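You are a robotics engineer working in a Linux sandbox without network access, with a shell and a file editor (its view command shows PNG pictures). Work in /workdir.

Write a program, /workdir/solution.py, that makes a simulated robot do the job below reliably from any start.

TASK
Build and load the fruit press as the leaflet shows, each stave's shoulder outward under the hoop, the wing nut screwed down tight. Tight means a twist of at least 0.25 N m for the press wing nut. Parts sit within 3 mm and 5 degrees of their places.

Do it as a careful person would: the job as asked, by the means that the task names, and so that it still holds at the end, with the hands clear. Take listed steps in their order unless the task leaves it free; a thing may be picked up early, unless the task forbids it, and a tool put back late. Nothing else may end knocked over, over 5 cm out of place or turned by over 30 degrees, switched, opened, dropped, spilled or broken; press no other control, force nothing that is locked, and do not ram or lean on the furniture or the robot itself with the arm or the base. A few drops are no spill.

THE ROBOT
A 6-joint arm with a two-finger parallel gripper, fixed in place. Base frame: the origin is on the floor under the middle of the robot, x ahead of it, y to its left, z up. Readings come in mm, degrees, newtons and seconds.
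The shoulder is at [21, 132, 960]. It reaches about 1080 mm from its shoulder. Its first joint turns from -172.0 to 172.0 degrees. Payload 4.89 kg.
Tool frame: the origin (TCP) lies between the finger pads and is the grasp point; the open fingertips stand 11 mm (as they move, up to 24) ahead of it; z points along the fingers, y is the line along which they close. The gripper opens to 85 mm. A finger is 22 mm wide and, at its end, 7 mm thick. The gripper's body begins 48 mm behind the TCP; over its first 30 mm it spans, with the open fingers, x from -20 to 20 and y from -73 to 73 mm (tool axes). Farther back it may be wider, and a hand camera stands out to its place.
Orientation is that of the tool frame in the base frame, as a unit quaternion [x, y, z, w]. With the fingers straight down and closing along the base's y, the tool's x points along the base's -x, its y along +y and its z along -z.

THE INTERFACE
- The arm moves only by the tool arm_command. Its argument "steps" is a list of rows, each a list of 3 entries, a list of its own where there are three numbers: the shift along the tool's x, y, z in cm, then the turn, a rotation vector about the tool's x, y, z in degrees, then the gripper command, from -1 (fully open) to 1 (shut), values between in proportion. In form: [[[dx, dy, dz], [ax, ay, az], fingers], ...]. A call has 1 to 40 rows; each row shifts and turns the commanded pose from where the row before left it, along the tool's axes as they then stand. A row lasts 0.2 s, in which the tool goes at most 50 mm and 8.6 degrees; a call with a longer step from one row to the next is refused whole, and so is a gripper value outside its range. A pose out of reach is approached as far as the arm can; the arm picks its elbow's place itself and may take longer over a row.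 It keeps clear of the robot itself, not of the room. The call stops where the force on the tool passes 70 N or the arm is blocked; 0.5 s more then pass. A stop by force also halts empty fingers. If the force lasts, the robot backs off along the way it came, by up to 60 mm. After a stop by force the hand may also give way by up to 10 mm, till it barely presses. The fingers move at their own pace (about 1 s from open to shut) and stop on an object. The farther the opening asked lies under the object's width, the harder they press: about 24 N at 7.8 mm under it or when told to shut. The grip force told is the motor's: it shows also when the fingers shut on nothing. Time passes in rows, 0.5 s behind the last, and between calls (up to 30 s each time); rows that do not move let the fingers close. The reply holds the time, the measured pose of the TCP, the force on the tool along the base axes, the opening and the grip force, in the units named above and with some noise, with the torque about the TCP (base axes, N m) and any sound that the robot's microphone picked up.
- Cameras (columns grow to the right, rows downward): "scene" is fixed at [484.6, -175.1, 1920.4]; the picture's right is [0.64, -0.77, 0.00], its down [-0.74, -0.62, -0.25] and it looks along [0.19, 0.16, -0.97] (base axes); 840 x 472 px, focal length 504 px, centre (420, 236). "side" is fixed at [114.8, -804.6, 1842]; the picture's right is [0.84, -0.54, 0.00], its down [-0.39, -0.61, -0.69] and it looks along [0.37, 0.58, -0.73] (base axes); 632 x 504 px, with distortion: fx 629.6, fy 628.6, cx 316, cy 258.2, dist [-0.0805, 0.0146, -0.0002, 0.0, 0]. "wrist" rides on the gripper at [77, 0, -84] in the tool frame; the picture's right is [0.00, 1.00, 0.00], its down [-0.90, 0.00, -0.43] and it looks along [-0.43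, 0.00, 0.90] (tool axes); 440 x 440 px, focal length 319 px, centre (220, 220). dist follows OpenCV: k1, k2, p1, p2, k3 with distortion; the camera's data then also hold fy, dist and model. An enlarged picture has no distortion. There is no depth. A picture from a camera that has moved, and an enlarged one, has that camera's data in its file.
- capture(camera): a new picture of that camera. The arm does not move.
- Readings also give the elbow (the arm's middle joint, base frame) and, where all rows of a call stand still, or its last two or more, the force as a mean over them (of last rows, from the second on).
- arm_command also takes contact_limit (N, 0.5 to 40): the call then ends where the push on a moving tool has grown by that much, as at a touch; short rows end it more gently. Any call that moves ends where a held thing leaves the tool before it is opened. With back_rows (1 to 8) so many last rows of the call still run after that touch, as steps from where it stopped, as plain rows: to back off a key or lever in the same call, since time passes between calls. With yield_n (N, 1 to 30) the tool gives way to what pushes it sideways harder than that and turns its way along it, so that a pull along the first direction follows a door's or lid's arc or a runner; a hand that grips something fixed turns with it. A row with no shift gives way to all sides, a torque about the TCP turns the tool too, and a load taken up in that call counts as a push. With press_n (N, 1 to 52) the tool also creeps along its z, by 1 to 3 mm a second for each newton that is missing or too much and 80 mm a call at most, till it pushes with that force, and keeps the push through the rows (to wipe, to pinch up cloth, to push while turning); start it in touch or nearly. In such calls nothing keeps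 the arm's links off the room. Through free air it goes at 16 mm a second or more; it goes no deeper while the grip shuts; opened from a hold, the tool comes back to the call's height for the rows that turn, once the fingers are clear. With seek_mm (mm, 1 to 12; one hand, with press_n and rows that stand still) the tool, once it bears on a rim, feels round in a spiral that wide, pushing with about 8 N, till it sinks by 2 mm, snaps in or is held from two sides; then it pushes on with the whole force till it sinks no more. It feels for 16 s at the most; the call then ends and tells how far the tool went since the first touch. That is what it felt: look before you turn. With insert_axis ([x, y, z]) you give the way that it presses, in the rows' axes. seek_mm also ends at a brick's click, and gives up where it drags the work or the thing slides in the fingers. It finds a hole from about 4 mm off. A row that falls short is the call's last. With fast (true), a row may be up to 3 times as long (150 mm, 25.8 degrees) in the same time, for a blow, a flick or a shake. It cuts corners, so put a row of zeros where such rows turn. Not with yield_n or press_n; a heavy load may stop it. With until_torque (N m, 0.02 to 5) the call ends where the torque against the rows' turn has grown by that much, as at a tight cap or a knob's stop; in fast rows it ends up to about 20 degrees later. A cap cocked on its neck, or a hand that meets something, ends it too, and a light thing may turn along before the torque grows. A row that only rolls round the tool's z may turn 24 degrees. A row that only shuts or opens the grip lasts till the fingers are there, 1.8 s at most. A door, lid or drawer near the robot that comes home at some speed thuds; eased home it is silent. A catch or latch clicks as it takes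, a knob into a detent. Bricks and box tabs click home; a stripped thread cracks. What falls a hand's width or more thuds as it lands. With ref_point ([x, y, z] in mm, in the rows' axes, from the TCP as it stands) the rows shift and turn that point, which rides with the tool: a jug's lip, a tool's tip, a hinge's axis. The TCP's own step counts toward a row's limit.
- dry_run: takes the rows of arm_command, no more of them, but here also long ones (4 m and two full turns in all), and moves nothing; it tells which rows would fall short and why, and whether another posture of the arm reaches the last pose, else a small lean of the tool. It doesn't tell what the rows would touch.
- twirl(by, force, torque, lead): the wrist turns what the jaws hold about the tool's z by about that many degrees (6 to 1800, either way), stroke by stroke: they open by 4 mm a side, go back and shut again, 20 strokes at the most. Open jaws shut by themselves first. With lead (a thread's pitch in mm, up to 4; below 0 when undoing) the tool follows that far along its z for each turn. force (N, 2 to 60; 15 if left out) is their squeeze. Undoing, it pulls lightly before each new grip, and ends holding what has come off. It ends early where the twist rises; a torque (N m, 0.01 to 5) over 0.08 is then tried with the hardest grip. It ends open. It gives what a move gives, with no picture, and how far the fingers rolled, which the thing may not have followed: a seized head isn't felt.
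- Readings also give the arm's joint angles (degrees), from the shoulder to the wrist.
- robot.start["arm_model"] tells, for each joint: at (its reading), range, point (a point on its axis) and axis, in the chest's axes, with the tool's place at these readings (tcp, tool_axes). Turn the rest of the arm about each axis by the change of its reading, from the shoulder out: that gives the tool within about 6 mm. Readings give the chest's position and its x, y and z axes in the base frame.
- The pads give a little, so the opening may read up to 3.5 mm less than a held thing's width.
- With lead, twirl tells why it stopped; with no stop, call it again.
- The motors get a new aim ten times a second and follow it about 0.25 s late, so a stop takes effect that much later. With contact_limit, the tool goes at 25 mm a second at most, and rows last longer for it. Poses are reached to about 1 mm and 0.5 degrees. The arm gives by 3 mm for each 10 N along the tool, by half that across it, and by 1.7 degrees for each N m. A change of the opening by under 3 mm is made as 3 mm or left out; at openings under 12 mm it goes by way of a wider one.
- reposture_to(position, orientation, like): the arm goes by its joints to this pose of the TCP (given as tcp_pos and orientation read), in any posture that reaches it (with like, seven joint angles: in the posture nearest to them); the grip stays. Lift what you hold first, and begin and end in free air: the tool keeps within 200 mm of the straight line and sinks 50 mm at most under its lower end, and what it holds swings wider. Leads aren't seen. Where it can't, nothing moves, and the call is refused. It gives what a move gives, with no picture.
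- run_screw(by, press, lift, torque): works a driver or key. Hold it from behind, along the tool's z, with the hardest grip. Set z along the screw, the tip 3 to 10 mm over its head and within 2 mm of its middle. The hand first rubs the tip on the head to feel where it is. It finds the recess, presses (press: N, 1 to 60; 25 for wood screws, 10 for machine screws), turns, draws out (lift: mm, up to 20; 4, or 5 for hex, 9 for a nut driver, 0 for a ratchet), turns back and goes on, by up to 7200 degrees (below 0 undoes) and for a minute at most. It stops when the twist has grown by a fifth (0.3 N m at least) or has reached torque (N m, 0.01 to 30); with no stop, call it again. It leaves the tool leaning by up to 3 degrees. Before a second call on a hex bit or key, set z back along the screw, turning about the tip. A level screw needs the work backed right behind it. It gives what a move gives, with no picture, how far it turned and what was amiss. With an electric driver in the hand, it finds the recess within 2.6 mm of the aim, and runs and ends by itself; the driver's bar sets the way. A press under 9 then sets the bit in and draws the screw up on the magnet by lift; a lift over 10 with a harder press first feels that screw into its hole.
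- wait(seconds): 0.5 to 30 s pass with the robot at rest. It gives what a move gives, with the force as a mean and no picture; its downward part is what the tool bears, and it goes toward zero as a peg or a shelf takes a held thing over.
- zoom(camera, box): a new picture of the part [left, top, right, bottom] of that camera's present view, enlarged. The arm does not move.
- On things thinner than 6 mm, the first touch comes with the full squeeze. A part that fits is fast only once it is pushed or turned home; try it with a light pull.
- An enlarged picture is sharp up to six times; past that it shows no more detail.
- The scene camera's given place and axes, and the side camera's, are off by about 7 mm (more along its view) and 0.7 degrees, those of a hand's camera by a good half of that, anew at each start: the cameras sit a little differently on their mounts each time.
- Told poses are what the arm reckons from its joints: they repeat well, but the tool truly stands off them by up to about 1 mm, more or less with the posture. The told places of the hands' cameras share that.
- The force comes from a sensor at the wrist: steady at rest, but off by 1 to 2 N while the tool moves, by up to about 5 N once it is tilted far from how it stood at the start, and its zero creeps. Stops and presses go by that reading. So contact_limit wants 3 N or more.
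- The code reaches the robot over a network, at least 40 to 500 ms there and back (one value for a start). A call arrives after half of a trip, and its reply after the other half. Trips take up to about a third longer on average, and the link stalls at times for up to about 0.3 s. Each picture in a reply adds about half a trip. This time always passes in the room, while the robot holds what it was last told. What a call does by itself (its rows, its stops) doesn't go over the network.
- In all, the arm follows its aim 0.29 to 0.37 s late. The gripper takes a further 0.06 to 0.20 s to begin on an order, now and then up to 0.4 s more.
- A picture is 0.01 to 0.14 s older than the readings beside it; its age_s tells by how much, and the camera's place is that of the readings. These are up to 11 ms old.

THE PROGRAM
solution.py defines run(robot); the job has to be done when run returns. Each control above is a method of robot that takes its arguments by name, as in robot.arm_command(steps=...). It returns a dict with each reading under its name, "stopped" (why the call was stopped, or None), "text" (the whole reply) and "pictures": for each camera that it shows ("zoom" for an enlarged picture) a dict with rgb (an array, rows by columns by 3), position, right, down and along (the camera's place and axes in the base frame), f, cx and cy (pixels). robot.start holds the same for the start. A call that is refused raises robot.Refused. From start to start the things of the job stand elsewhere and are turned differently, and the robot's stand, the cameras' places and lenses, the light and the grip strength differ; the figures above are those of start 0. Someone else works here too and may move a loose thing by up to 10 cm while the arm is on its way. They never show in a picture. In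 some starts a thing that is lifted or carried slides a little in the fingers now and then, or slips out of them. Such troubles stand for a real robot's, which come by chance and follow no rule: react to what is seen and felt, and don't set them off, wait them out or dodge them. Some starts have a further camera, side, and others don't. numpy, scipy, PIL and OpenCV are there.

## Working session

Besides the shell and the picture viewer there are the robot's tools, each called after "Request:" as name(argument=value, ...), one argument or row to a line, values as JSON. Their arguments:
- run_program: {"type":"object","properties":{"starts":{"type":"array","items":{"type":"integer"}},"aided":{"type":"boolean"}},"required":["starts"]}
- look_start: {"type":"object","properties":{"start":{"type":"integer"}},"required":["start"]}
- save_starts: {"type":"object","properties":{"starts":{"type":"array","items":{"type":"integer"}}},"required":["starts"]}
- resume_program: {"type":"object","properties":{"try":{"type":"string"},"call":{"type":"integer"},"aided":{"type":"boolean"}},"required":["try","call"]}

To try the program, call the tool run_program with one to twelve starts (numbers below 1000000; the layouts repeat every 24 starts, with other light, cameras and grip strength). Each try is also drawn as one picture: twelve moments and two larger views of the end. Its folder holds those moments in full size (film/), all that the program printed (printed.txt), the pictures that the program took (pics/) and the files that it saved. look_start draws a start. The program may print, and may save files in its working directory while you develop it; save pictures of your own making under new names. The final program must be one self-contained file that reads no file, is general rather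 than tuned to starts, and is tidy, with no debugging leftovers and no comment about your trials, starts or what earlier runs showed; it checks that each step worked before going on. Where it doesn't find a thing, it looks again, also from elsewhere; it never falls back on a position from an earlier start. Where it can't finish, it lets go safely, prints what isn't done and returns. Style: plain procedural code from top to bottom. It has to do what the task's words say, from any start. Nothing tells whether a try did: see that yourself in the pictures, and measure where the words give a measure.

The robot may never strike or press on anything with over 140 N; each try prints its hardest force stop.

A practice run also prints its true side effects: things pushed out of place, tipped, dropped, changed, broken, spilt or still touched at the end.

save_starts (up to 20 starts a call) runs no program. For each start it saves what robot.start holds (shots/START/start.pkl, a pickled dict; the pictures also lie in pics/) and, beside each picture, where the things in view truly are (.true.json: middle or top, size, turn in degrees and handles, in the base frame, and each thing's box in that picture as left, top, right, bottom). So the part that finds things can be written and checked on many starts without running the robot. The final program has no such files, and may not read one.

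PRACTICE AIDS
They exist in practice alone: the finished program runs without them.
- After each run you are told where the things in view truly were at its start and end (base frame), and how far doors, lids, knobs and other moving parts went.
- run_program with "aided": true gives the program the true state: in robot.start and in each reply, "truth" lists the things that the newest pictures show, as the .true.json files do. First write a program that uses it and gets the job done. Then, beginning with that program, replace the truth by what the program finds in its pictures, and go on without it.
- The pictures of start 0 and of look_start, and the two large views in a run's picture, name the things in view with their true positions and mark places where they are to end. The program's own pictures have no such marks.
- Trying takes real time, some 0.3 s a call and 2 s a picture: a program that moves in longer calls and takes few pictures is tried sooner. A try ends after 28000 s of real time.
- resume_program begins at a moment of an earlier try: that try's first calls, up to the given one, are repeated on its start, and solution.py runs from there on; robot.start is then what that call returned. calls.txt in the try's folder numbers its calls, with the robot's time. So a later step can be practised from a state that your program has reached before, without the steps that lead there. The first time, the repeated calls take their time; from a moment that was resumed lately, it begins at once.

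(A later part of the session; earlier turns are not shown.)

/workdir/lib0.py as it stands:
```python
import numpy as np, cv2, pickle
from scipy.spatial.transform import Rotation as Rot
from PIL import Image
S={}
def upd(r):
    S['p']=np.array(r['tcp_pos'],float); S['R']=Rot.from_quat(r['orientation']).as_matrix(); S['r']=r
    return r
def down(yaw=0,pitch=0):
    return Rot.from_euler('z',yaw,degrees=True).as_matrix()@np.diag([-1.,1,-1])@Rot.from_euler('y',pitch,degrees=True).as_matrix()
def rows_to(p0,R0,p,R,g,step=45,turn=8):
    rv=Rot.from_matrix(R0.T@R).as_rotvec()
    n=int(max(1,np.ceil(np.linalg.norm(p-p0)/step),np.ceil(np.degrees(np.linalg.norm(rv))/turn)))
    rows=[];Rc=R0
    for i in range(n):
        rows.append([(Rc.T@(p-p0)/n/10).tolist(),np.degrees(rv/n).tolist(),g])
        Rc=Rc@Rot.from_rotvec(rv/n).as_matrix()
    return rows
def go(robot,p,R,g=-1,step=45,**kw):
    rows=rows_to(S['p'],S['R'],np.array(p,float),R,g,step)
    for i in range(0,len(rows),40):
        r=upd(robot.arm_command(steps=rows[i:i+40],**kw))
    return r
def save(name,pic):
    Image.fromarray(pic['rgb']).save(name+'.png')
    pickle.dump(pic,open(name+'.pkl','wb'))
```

```bash
cd /workdir; ls -R runs/002_start0; cat runs/002_start0/calls.txt; cd runs/002_start0;  python3 -c "
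from PIL import Image
import glob
W=Image.new('RGB',(440*3,440*3))
for i in range(3):
  for j in range(3):
    W.paste(Image.open(glob.glob('**/w_leaf%d%d.png'%(i,j),recursive=True)[0]),(440*j,440*i))
W.save('/workdir/m0.png')
"
```

```text
runs/002_start0:
calls.txt
film
film.png
pics
printed.txt
solution.py
w_base.pkl
w_base.png
w_basez.pkl
w_basez.png
w_leaf.pkl
w_leaf.png
w_leaf00.pkl
w_leaf00.png
w_leaf01.pkl
w_leaf01.png
w_leaf02.pkl
w_leaf02.png
w_leaf10.pkl
w_leaf10.png
w_leaf11.pkl
w_leaf11.png
w_leaf12.pkl
w_leaf12.png
w_leaf20.pkl
w_leaf20.png
w_leaf21.pkl
w_leaf21.png
w_leaf22.pkl
w_leaf22.png
z_leaf.pkl
z_leaf.png

runs/002_start0/film:
00_0s.png
01_0s.png
02_5s.png
03_5s.png
04_5s.png
05_5s.png
06_13s.png
07_13s.png
08_13s.png
09_13s.png
10_14s.png
11_14s.png

runs/002_start0/pics:
000_scene.json
000_scene.png
000_side.json
000_side.png
000_wrist.json
000_wrist.png
001_zoom.json
001_zoom.png
003_wrist.json
003_wrist.png
004_zoom.json
004_zoom.png
006_zoom.json
006_zoom.png
007_zoom.json
007_zoom.png
008_zoom.json
008_zoom.png
009_zoom.json
009_zoom.png
010_zoom.json
010_zoom.png
011_zoom.json
011_zoom.png
012_zoom.json
012_zoom.png
013_zoom.json
013_zoom.png
016_wrist.json
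016_wrist.png
017_zoom.json
017_zoom.png
1 0.2 s zoom
2 4.5 s arm_command
3 4.8 s capture
4 5.4 s zoom
5 6.0 s zoom
6 6.7 s zoom
7 7.3 s zoom
8 8.0 s zoom
9 8.5 s zoom
10 9.1 s zoom
11 9.7 s zoom
12 10.3 s zoom
13 12.8 s arm_command
14 13.1 s capture
15 13.7 s zoom
```

View /workdir/m0.png

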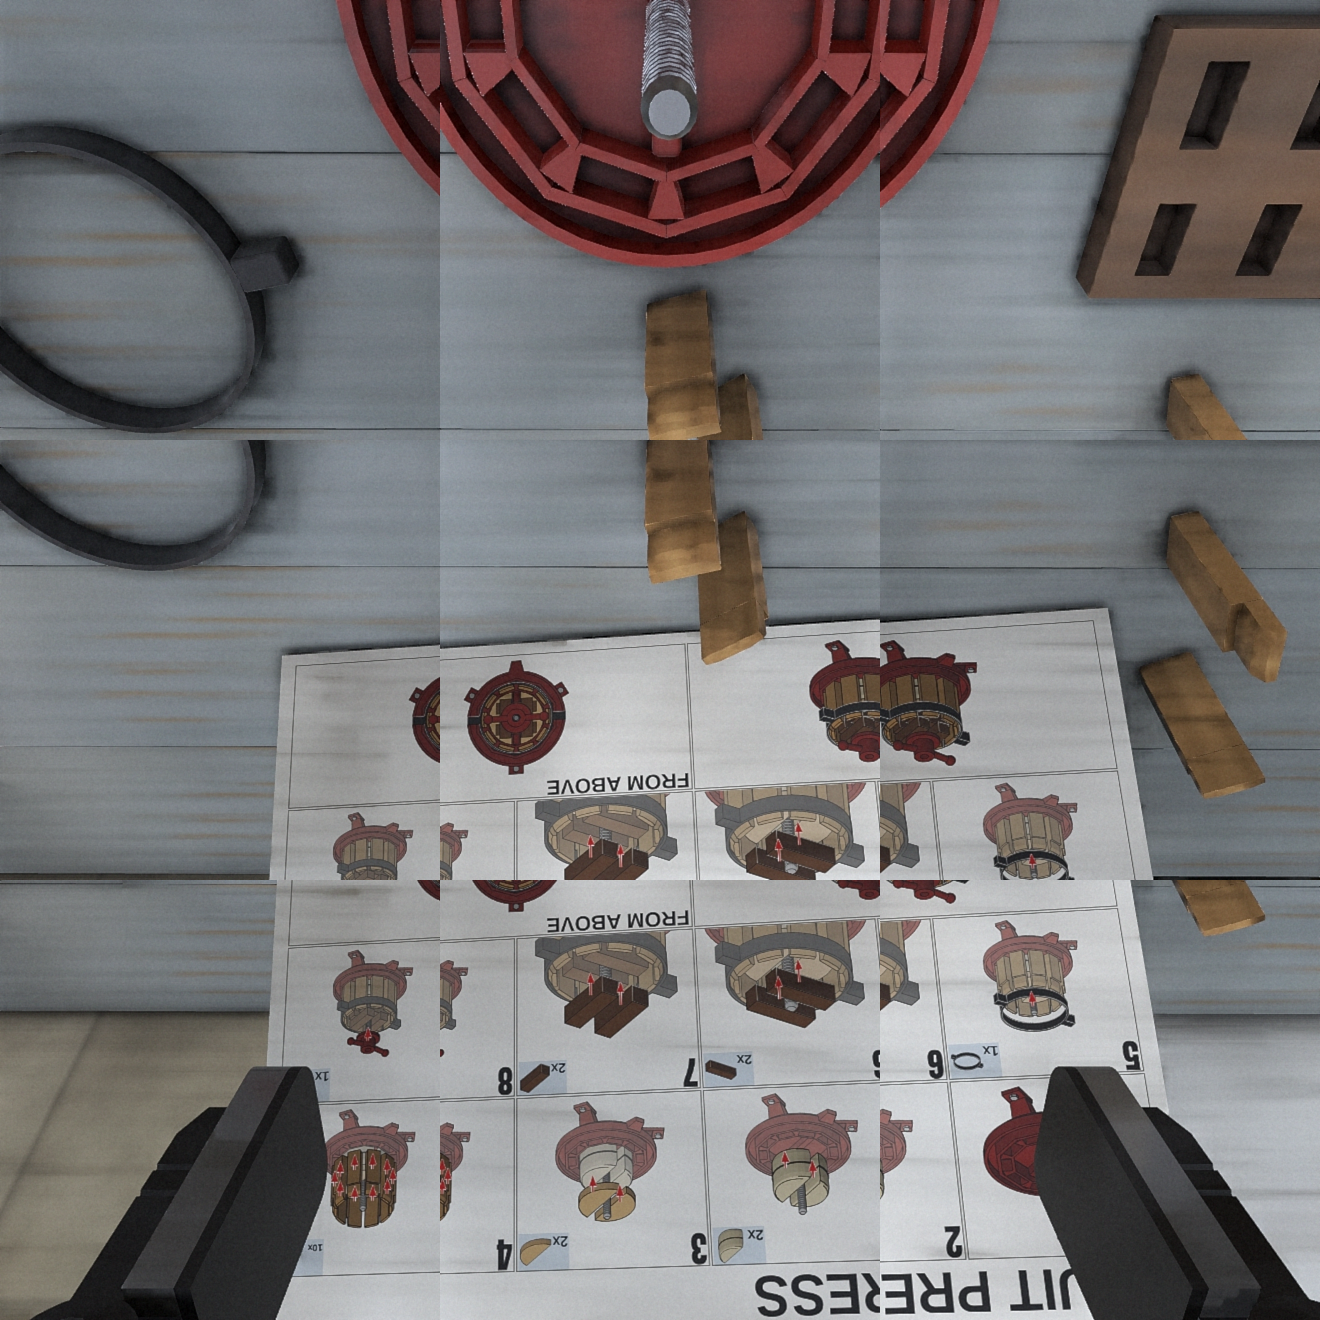

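View /workdir/runs/002_start0/film.png

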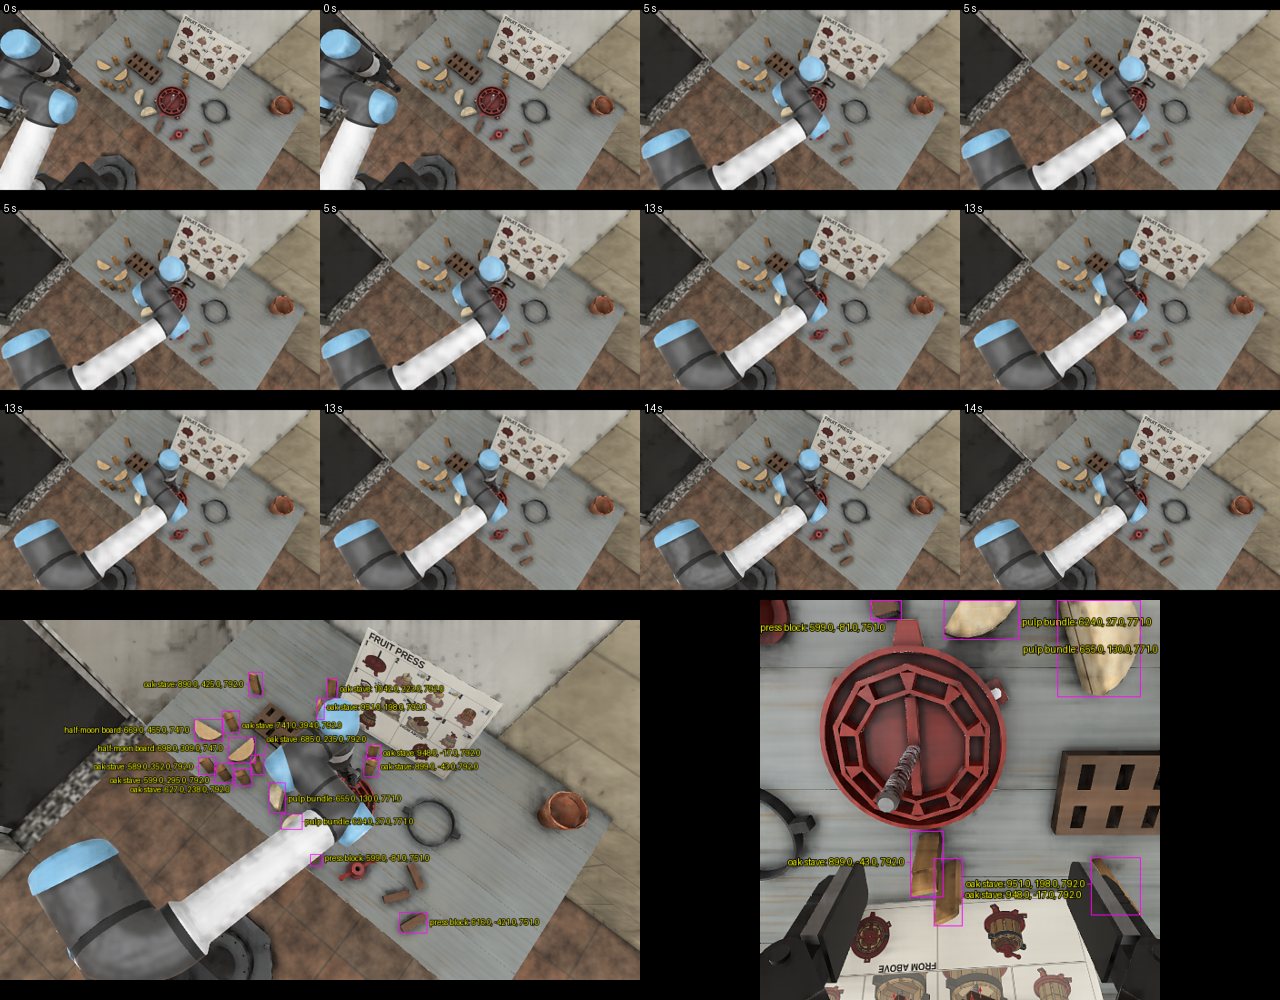

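```bash
cd /workdir; cat >> lib0.py <<'EOF'
def proj(pic,P):
    d=np.asarray(P,float)-pic['position']
    z=d@pic['along']
    return np.stack([pic['cx']+pic['f']*(d@pic['right'])/z,pic['cy']+pic['f']*(d@pic['down'])/z],-1)
def wcam():
    R=S['R']
    return dict(position=S['p']+R@np.array([77,0,-83.]),right=R@np.array([0,1.,0]),down=R@np.array([-.9027,0,-.4303]),along=R@np.array([-.4303,0,.9027]),f=318.9,cx=220,cy=220)
def zoom_at(robot,P,rad,name):
    c=wcam(); u=proj(c,P); h=max(37,rad*c['f']/np.linalg.norm(np.array(P)-c['position']))
    b=[int(u[0]-h),int(u[1]-h),int(u[0]+h),int(u[1]+h)]
    b=[max(0,min(440,x)) for x in b]
    r=robot.zoom(camera='wrist',box=b); save(name,r['pictures']['zoom']); return r['pictures']['zoom']
def look(robot,P,dist,yaw,pitch,g=-1):
    """camera axis through P"""
    R=down(yaw,pitch); al=R@np.array([-.4303,0,.9027])
    p=np.array(P)-al*dist-R@np.array([77,0,-83.])
    r=go(robot,p,R,g); print(p.round(),r['tcp_pos'],r['stopped']); return r
EOF
cat lib0.py > solution.py; cat >> solution.py <<'EOF'
def run(robot):
    upd(robot.start)
    r=go(robot,[800,-50,1100],down(0,-20))
    for i in range(5):
        for j in range(4):
            if i>3: continue
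            r=robot.zoom(camera='wrist',box=[90+j*65,170+i*62,90+j*65+74,170+i*62+74]); save('L%d%d'%(i,j),r['pictures']['zoom'])
    B=[765,-45,780]
    for k,(yaw,pitch) in enumerate([(0,25.5),(0,0),(0,-25),(90,-15),(-90,-15)]):
        look(robot,B,380,yaw,pitch)
        zoom_at(robot,B,125,'B%d'%k)
        if k in (0,2):
            for a,(dx,dy) in enumerate([(-50,-50),(-50,50),(50,-50),(50,50)]):
                zoom_at(robot,[B[0]+dx,B[1]+dy,780],60,'B%d_%d'%(k,a))
        zoom_at(robot,[765,-45,880],70,'B%ds'%k)
    go(robot,[700,-200,1100],down(0,0))
    for nm,P,rad in [('N',[625,-210,760],65),('H',[865,-270,750],105)]:
        for k,(yaw,pitch) in enumerate([(0,25.5),(0,-20),(90,-20)]):
            look(robot,P,380,yaw,pitch)
            zoom_at(robot,P,rad,'%s%d'%(nm,k))
    go(robot,[700,200,1100],down(0,0))
    for nm,P,rad in [('S',[890,425,792],65),('P',[655,130,771],65),('M',[669,455,747],65)]:
        for k,(yaw,pitch) in enumerate([(0,25.5),(20,-25),(110,-25)]):
            look(robot,P,380,yaw,pitch)
            zoom_at(robot,P,rad,'%s%d'%(nm,k))
EOF
cat > mont.py <<'EOF'
import sys,glob
from PIL import Image, ImageDraw
def mont(files,out,cols=3,size=None,rot=False):
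    ims=[Image.open(f).convert('RGB') for f in files]
    w,h=size or ims[0].size
    rows=(len(ims)+cols-1)//cols
    W=Image.new('RGB',(w*cols,h*rows))
    for i,(im,f) in enumerate(zip(ims,files)):
        im=im.resize((w,h),Image.LANCZOS)
        if rot: im=im.rotate(180)
        ImageDraw.Draw(im).text((3,3),f.split('/')[-1],fill=(255,255,0))
        W.paste(im,(w*(i%cols),h*(i//cols)))
    W.save(out)
if __name__=='__main__':
    mont(sys.argv[3:],sys.argv[1],int(sys.argv[2]))
EOF
```

```text
(no output)
```

Request:
run_program(
  starts=[0],
)

```text
start 0: the program ran to its end; ended at 98 s after 72 calls; force stops 0; side effects: none; picture: runs/003_start0/film.png
truly, at the start (base frame, mm): oak stave middle [899.0, -43.0, 792.0], turned -165.0 degrees; oak stave middle [1042.0, 223.0, 792.0], turned 26.0 degrees; oak stave middle [627.0, 238.0, 792.0], turned -121.0 degrees; oak stave middle [741.0, 394.0, 792.0], turned -116.0 degrees; oak stave middle [951.0, 198.0, 792.0], turned -75.0 degrees; oak stave middle [685.0, 235.0, 792.0], turned 98.0 degrees; oak stave middle [599.0, 295.0, 792.0], turned -109.0 degrees; oak stave middle [890.0, 425.0, 792.0], turned -161.0 degrees; oak stave middle [589.0, 352.0, 792.0], turned 65.0 degrees; oak stave middle [948.0, -17.0, 792.0], turned 33.0 degrees; pulp bundle middle [624.0, 27.0, 771.0], turned 57.0 degrees; half-moon board middle [698.0, 309.0, 747.0], turned -98.0 degrees; pulp bundle middle [655.0, 130.0, 771.0], turned 116.0 degrees; half-moon board middle [669.0, 455.0, 747.0], turned -172.0 degrees; press block middle [616.0, -421.0, 751.0], turned 158.0 degrees; press block middle [599.0, -81.0, 751.0], turned 13.0 degrees
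truly, at the end (base frame, mm): oak stave middle [899.0, -43.0, 792.0], turned -165.0 degrees; oak stave middle [1042.0, 223.0, 792.0], turned 26.0 degrees; oak stave middle [627.0, 238.0, 792.0], turned -121.0 degrees; oak stave middle [741.0, 394.0, 792.0], turned -116.0 degrees; oak stave middle [951.0, 198.0, 792.0], turned -75.0 degrees; oak stave middle [685.0, 235.0, 792.0], turned 98.0 degrees; oak stave middle [599.0, 295.0, 792.0], turned -109.0 degrees; oak stave middle [890.0, 425.0, 792.0], turned -161.0 degrees; oak stave middle [589.0, 352.0, 792.0], turned 65.0 degrees; oak stave middle [948.0, -17.0, 792.0], turned 33.0 degrees; pulp bundle middle [624.0, 27.0, 771.0], turned 57.0 degrees; half-moon board middle [698.0, 309.0, 747.0], turned -98.0 degrees; pulp bundle middle [655.0, 130.0, 771.0], turned 116.0 degrees; half-moon board middle [669.0, 455.0, 747.0], turned -172.0 degrees; press block middle [616.0, -421.0, 751.0], turned 158.0 degrees; press block middle [599.0, -81.0, 751.0], turned 13.0 degrees
[ 799.  -45. 1052.] [797.6, -45.3, 1052.5] None
[ 678.  -45. 1040.] [679.8, -45.1, 1040.1] None
[577. -45. 979.] [576.2, -45.7, 979.2] None
[ 765. -196. 1009.] [765.8, -195.3, 1008.2] None
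[ 765.  106. 1009.] [765.6, -80.7, 1008.5] None
[ 659. -210. 1032.] [659.2, -209.4, 1032.9] None
[ 455. -210.  975.] [454.2, -210.3, 974.4] None
[ 625. -380.  975.] [624.7, -380.4, 973.3] None
[ 899. -270. 1022.] [810.1, -304.6, 1005.2] None
[ 695. -270.  965.] [694.0, -270.0, 964.9] None
[ 865. -440.  965.] [830.7, -406.2, 965.1] None
[ 924.  425. 1064.] [793.3, 295.1, 1084.9] None
[713. 361. 991.] [712.7, 360.3, 992.5] None
[954. 248. 991.] [919.0, 263.6, 988.7] None
[ 689.  130. 1043.] [688.9, 129.9, 1043.9] None
[478.  66. 970.] [477.7, 65.7, 970.6] None
[719. -47. 970.] [719.5, -48.1, 968.5] None
[ 703.  455. 1019.] [704.2, 431.9, 1018.2] None
[492. 391. 946.] [491.6, 390.0, 946.4] None
[733. 278. 946.] [733.6, 278.5, 945.2] None
```

```bash
cd /workdir; D=runs/003_start0; python3 - <<'EOF'
import pickle,numpy as np,cv2,glob
D='runs/003_start0/'
# stitch leaflet tiles
f=None
W=np.zeros((1700,1700,3),np.uint8)
for i in range(4):
  for j in range(4):
    p=pickle.load(open(D+'L%d%d.pkl'%(i,j),'rb'))
    if f is None: f=p
    x=int(round(f['cx']-p['cx']));y=int(round(f['cy']-p['cy']))
    W[y:y+440,x:x+440]=p['rgb']
cv2.imwrite('m0.png',W[:1550,:1600][::-1,::-1,::-1])
EOF
python3 mont.py m1.png 3 $D/B0.png $D/B1.png $D/B2.png $D/B3.png $D/B4.png $D/B0s.png $D/B1s.png $D/B2s.png $D/B3s.png
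```

```text
(no output)
```

View /workdir/m0.png

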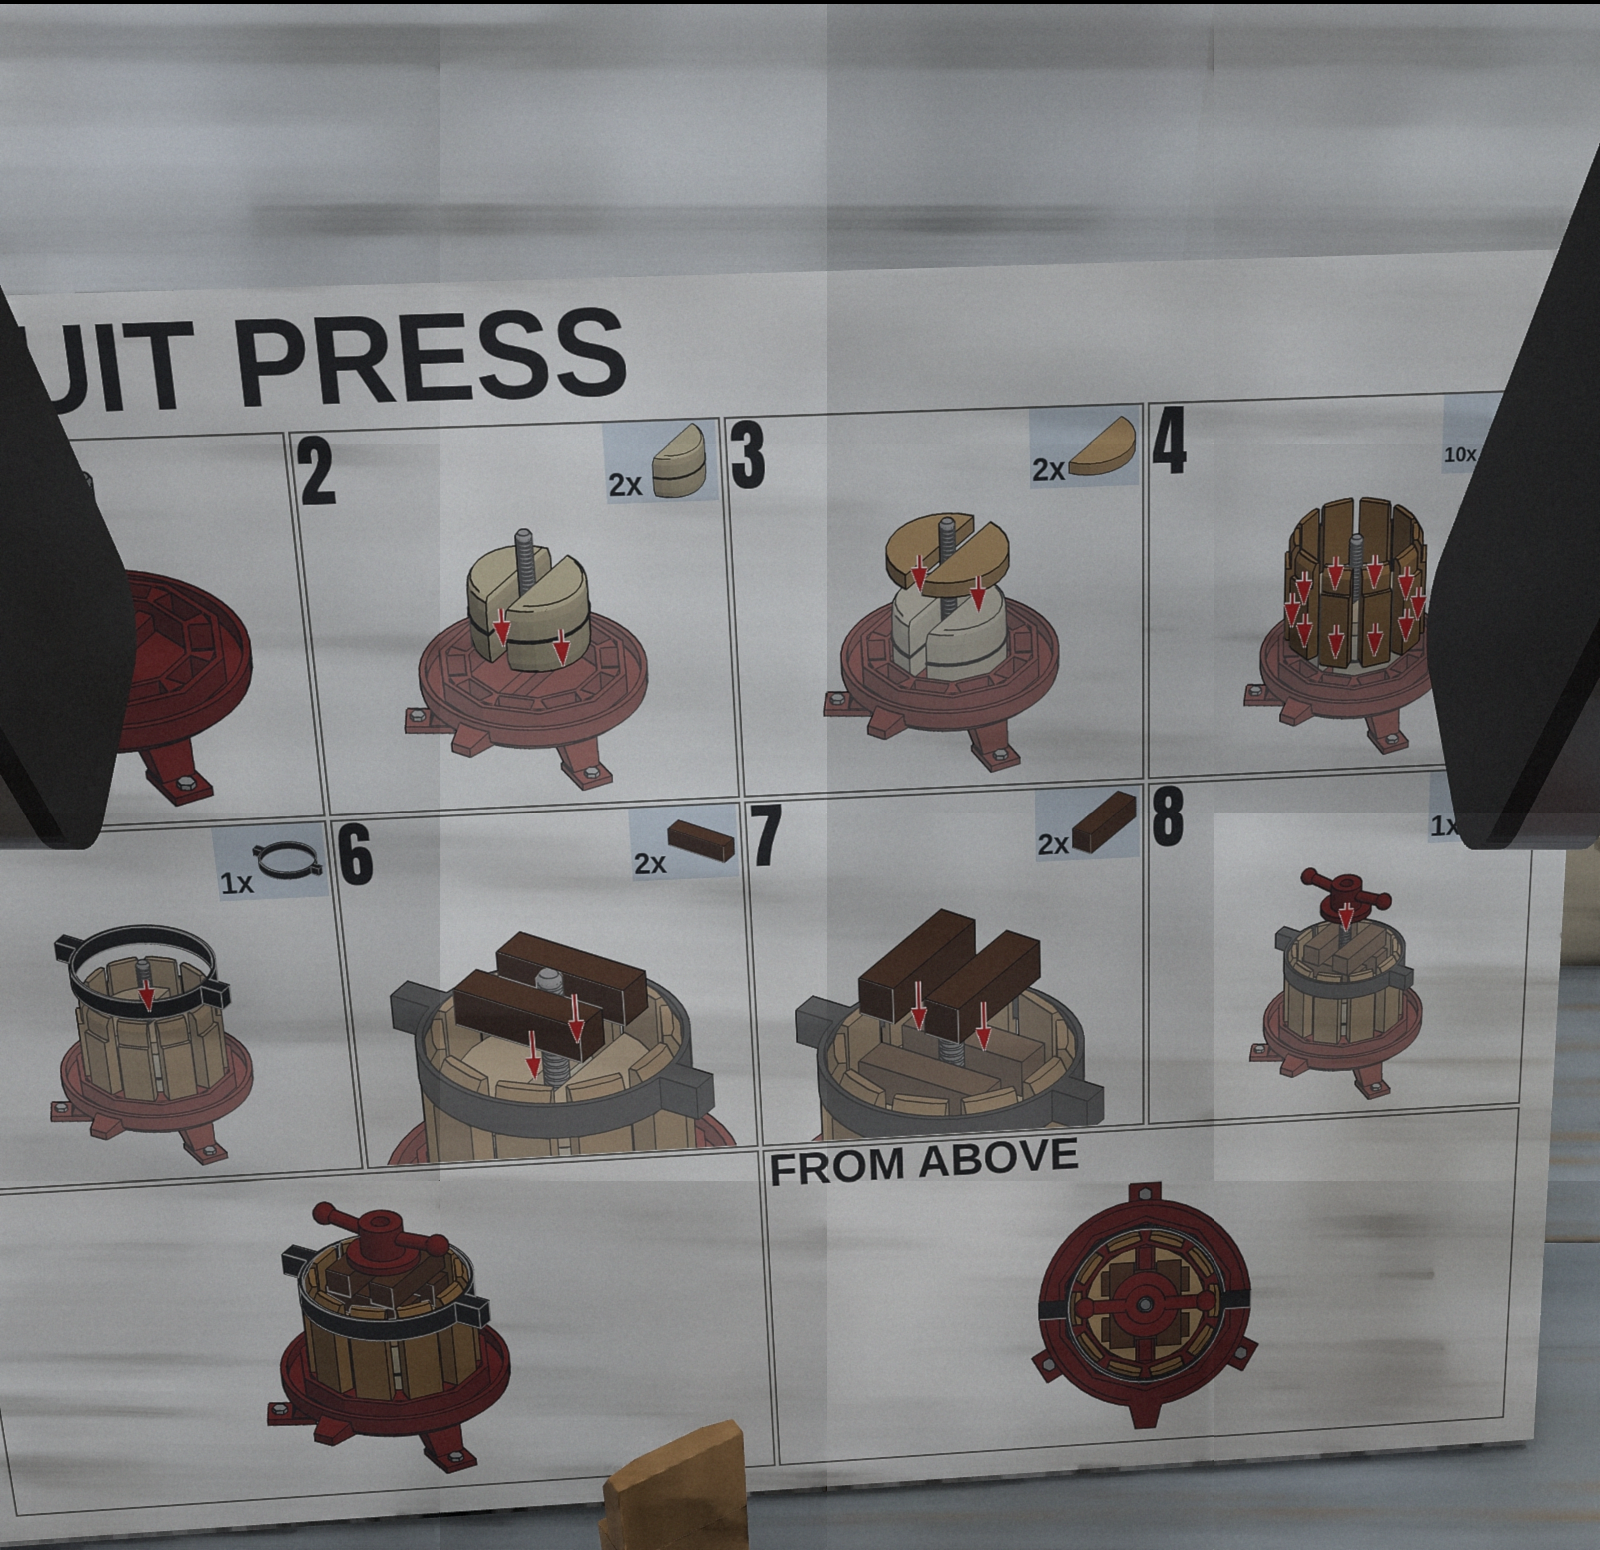

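View /workdir/m1.png

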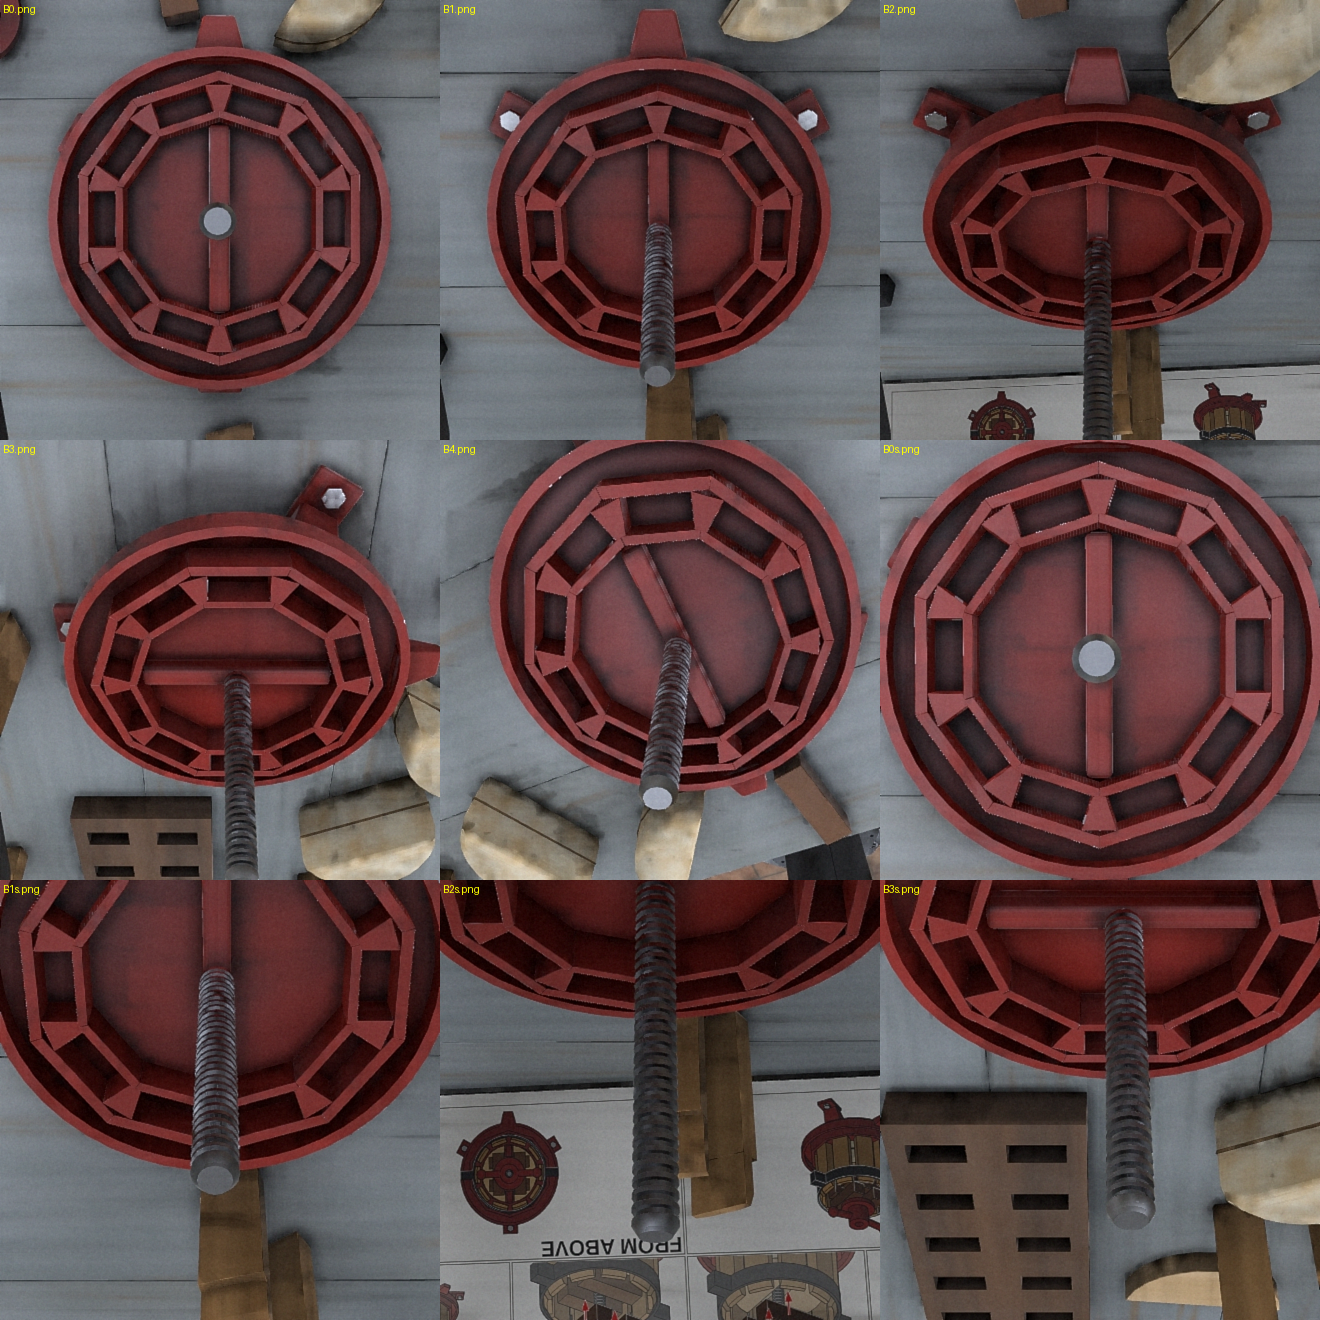

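```bash
cd /workdir; D=runs/003_start0; python3 mont.py m0.png 3 $D/N?.png $D/H?.png $D/S?.png;  python3 mont.py m1.png 4 $D/P?.png $D/M?.png $D/B0_?.png $D/B2_[01].png
```

```text
(no output)
```

View /workdir/m0.png

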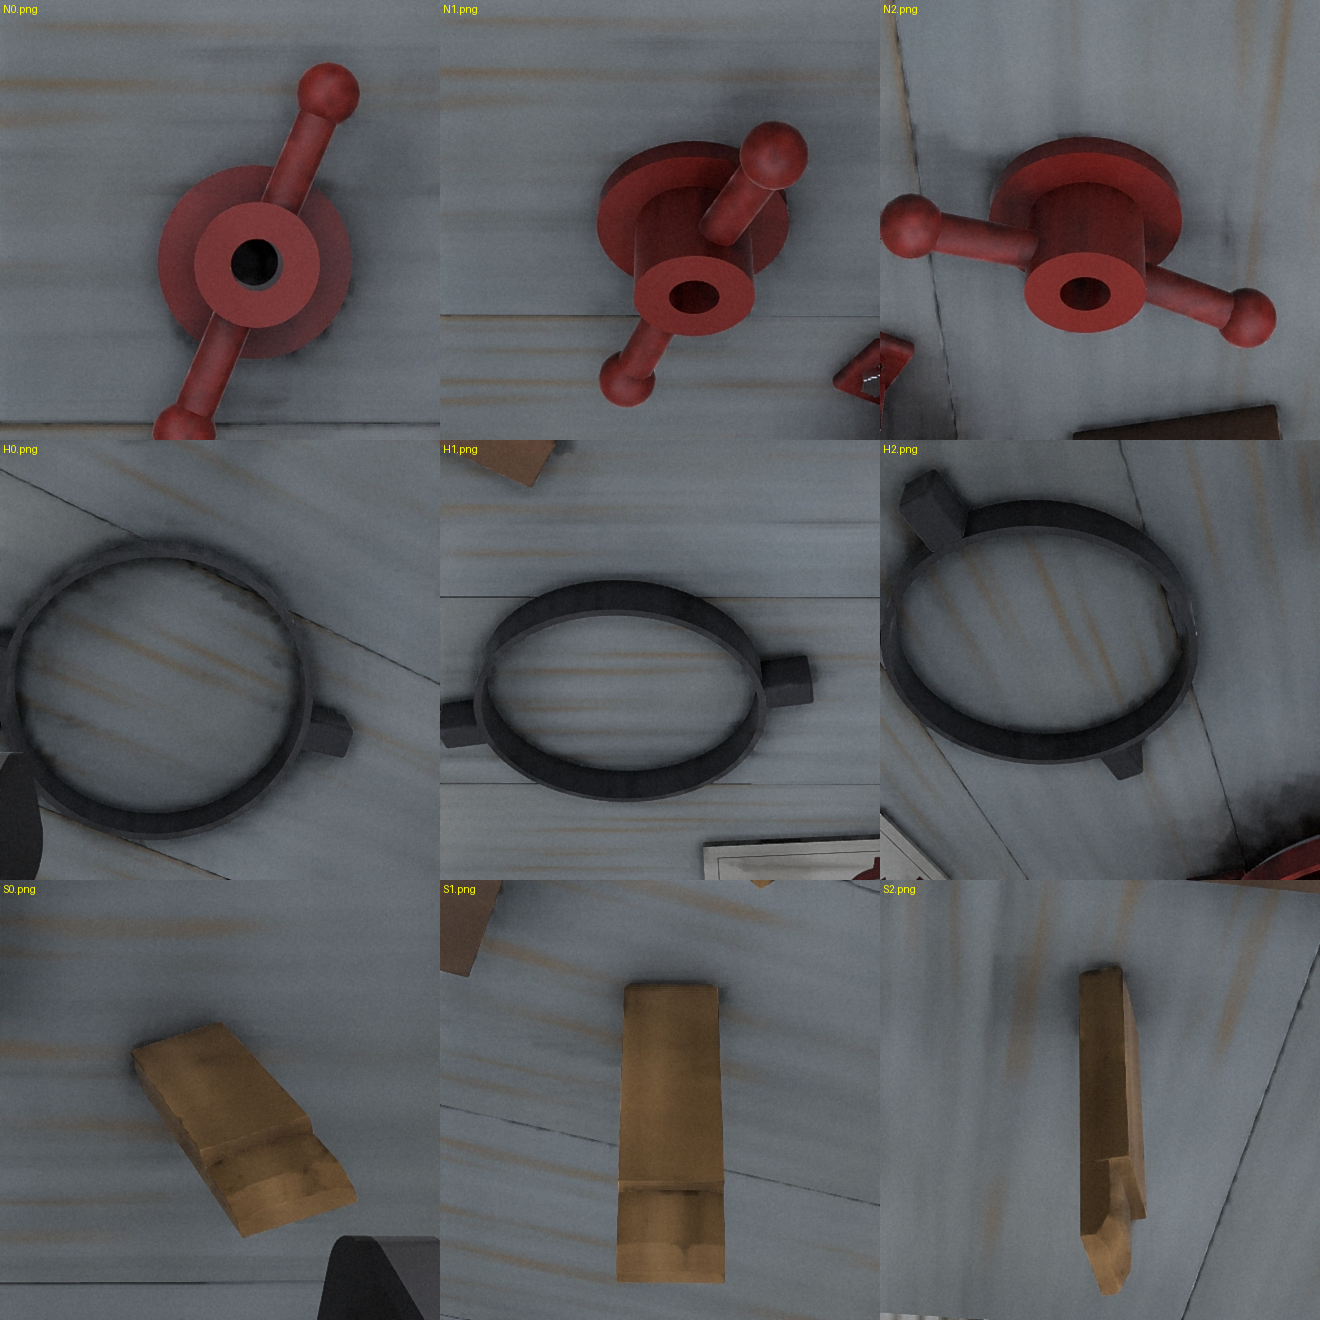

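View /workdir/m1.png

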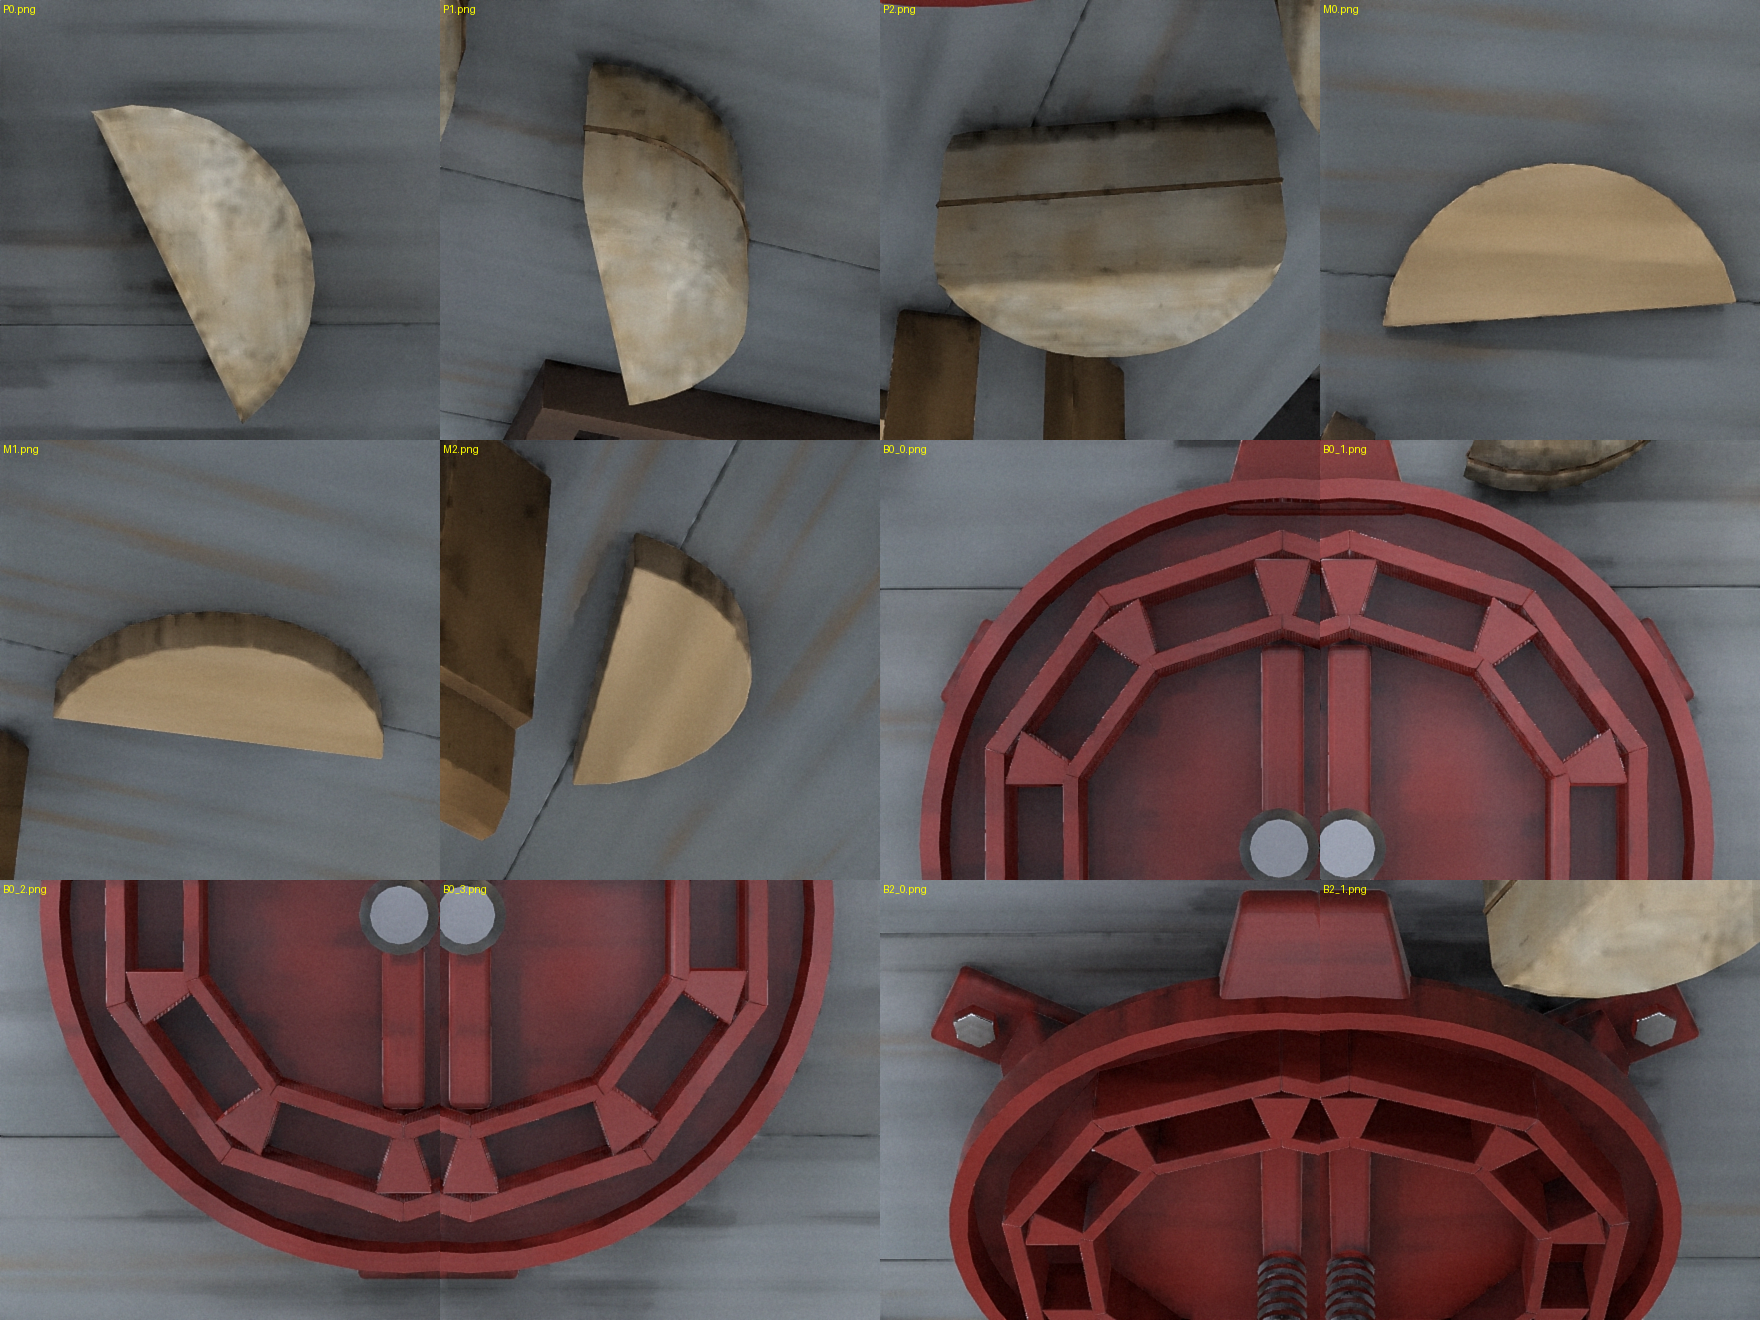

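```bash
cd /workdir; python3 - <<'EOF'
import json,collections,numpy as np,glob
for i in range(12):
    al={}
    for f in glob.glob('shots/%d/pics/*.true.json'%i):
        t=json.load(open(f))
        key=[k for k in t if isinstance(t[k],list)][0]
        for x in t[key]: al[(x['name'],tuple(x['centre']))]=x
    c=collections.Counter((x['name'],tuple(x['size']),tuple(x['foot_top_z']),x['tilt']) for x in al.values())
    print(i,dict(c))
    st=np.array([x['centre'] for x in al.values() if x['name']=='oak stave'])
    d=np.linalg.norm(st[:,None]-st[None],axis=2)+np.eye(len(st))*1e3
    print('   range',st.min(0),st.max(0),'maxR',np.hypot(st[:,0],st[:,1]).max().round(),'min sep',np.sort(d.min(1)).round())
print(t.keys())
EOF
```

```text
0 {('oak stave', (14.0, 30.0, 105.0), (740.0, 845.0), 0): 10, ('pulp bundle', (41.0, 98.0, 62.0), (740.0, 802.0), 0): 2, ('half-moon board', (44.0, 105.0, 14.0), (740.0, 754.0), 0): 2, ('press block', (78.0, 22.0, 22.0), (740.0, 762.0), 0): 2}
   range [589. -43. 792.] [1042.  425.  792.] maxR 1066.0 min sep [ 55.  55.  58.  58.  58.  58.  94.  94. 152. 152.]
1 {('oak stave', (14.0, 30.0, 105.0), (740.0, 845.0), 0): 10, ('pulp bundle', (41.0, 98.0, 62.0), (740.0, 802.0), 0): 2, ('half-moon board', (44.0, 105.0, 14.0), (740.0, 754.0), 0): 2, ('press block', (78.0, 22.0, 22.0), (740.0, 762.0), 0): 2}
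   range [ 659. -212.  792.] [979. 392. 792.] maxR 1033.0 min sep [ 96.  96.  99.  99. 112. 112. 125. 125. 126. 203.]
2 {('oak stave', (14.0, 30.0, 105.0), (740.0, 845.0), 0): 10, ('pulp bundle', (41.0, 98.0, 62.0), (740.0, 802.0), 0): 2, ('half-moon board', (44.0, 105.0, 14.0), (740.0, 754.0), 0): 2, ('press block', (78.0, 22.0, 22.0), (740.0, 762.0), 0): 2}
   range [628. -63. 792.] [941. 442. 792.] maxR 999.0 min sep [ 48.  48.  63.  63.  67.  67.  82.  82. 119. 188.]
3 {('oak stave', (14.0, 30.0, 105.0), (740.0, 845.0), 0): 10, ('pulp bundle', (41.0, 98.0, 62.0), (740.0, 802.0), 0): 2, ('half-moon board', (44.0, 105.0, 14.0), (740.0, 754.0), 0): 2, ('press block', (78.0, 22.0, 22.0), (740.0, 762.0), 0): 2}
   range [483. -61. 792.] [816. 431. 792.] maxR 895.0 min sep [ 58.  58.  63.  63.  80.  80.  88.  88. 127. 183.]
4 {('oak stave', (14.0, 30.0, 105.0), (740.0, 845.0), 0): 10, ('pulp bundle', (41.0, 98.0, 62.0), (740.0, 802.0), 0): 2, ('half-moon board', (44.0, 105.0, 14.0), (740.0, 754.0), 0): 2, ('press block', (78.0, 22.0, 22.0), (740.0, 762.0), 0): 2}
   range [ 621. -109.  792.] [1020.  363.  792.] maxR 1062.0 min sep [ 44.  44.  64.  64.  71.  71.  99. 130. 183. 183.]
5 {('oak stave', (14.0, 30.0, 105.0), (740.0, 845.0), 0): 9, ('oak stave', (14.0, 30.0, 105.0), (746.0, 851.0), 0): 1, ('pulp bundle', (41.0, 98.0, 62.0), (740.0, 802.0), 0): 2, ('half-moon board', (44.0, 105.0, 14.0), (740.0, 754.0), 0): 2, ('press block', (78.0, 22.0, 22.0), (740.0, 762.0), 0): 2}
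   range [473. -69. 792.] [799. 411. 798.] maxR 844.0 min sep [ 57.  57.  60.  60.  66.  66.  77.  93.  93. 116.]
6 {('oak stave', (14.0, 30.0, 105.0), (740.0, 845.0), 0): 10, ('pulp bundle', (41.0, 98.0, 62.0), (740.0, 802.0), 0): 2, ('half-moon board', (44.0, 105.0, 14.0), (740.0, 754.0), 0): 2, ('press block', (78.0, 22.0, 22.0), (740.0, 762.0), 0): 2}
   range [642. -35. 792.] [994. 474. 792.] maxR 1025.0 min sep [ 43.  43.  55.  55.  55.  57.  57.  81. 109. 109.]
7 {('oak stave', (14.0, 30.0, 105.0), (740.0, 845.0), 0): 10, ('pulp bundle', (41.0, 98.0, 62.0), (740.0, 802.0), 0): 2, ('half-moon board', (44.0, 105.0, 14.0), (740.0, 754.0), 0): 2, ('press block', (78.0, 22.0, 22.0), (740.0, 762.0), 0): 2}
   range [535. -97. 792.] [978. 385. 792.] maxR 1014.0 min sep [ 52.  52.  58.  71.  71.  85.  87. 126. 162. 162.]
8 {('oak stave', (14.0, 30.0, 105.0), (740.0, 845.0), 0): 10, ('pulp bundle', (41.0, 98.0, 62.0), (740.0, 802.0), 0): 2, ('half-moon board', (44.0, 105.0, 14.0), (740.0, 754.0), 0): 2, ('press block', (78.0, 22.0, 22.0), (740.0, 762.0), 0): 2}
   range [ 591. -254.  792.] [1013.  368.  792.] maxR 1043.0 min sep [ 63.  63.  85.  85.  99.  99. 158. 194. 194. 245.]
9 {('oak stave', (14.0, 30.0, 105.0), (740.0, 845.0), 0): 10, ('pulp bundle', (41.0, 98.0, 62.0), (740.0, 802.0), 0): 2, ('half-moon board', (44.0, 105.0, 14.0), (740.0, 754.0), 0): 2, ('press block', (78.0, 22.0, 22.0), (740.0, 762.0), 0): 2}
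   range [609. -69. 792.] [921. 443. 792.] maxR 1022.0 min sep [ 47.  47.  65.  65.  89.  89.  97. 143. 203. 206.]
10 {('oak stave', (14.0, 30.0, 105.0), (740.0, 845.0), 0): 10, ('pulp bundle', (41.0, 98.0, 62.0), (740.0, 802.0), 0): 2, ('half-moon board', (44.0, 105.0, 14.0), (740.0, 754.0), 0): 2, ('press block', (78.0, 22.0, 22.0), (740.0, 762.0), 0): 2}
   range [769. 148. 792.] [1004.  495.  792.] maxR 1079.0 min sep [ 50.  50.  54.  63.  69.  69.  71.  79. 107. 107.]
11 {('oak stave', (14.0, 30.0, 105.0), (740.0, 845.0), 0): 10, ('pulp bundle', (41.0, 98.0, 62.0), (740.0, 802.0), 0): 2, ('half-moon board', (44.0, 105.0, 14.0), (740.0, 754.0), 0): 2, ('press block', (78.0, 22.0, 22.0), (740.0, 762.0), 0): 2}
   range [ 580. -120.  792.] [960. 488. 792.] maxR 1038.0 min sep [ 70.  70.  70.  70.  74.  74. 115. 199. 230. 285.]
dict_keys(['time_s', 'things'])
```

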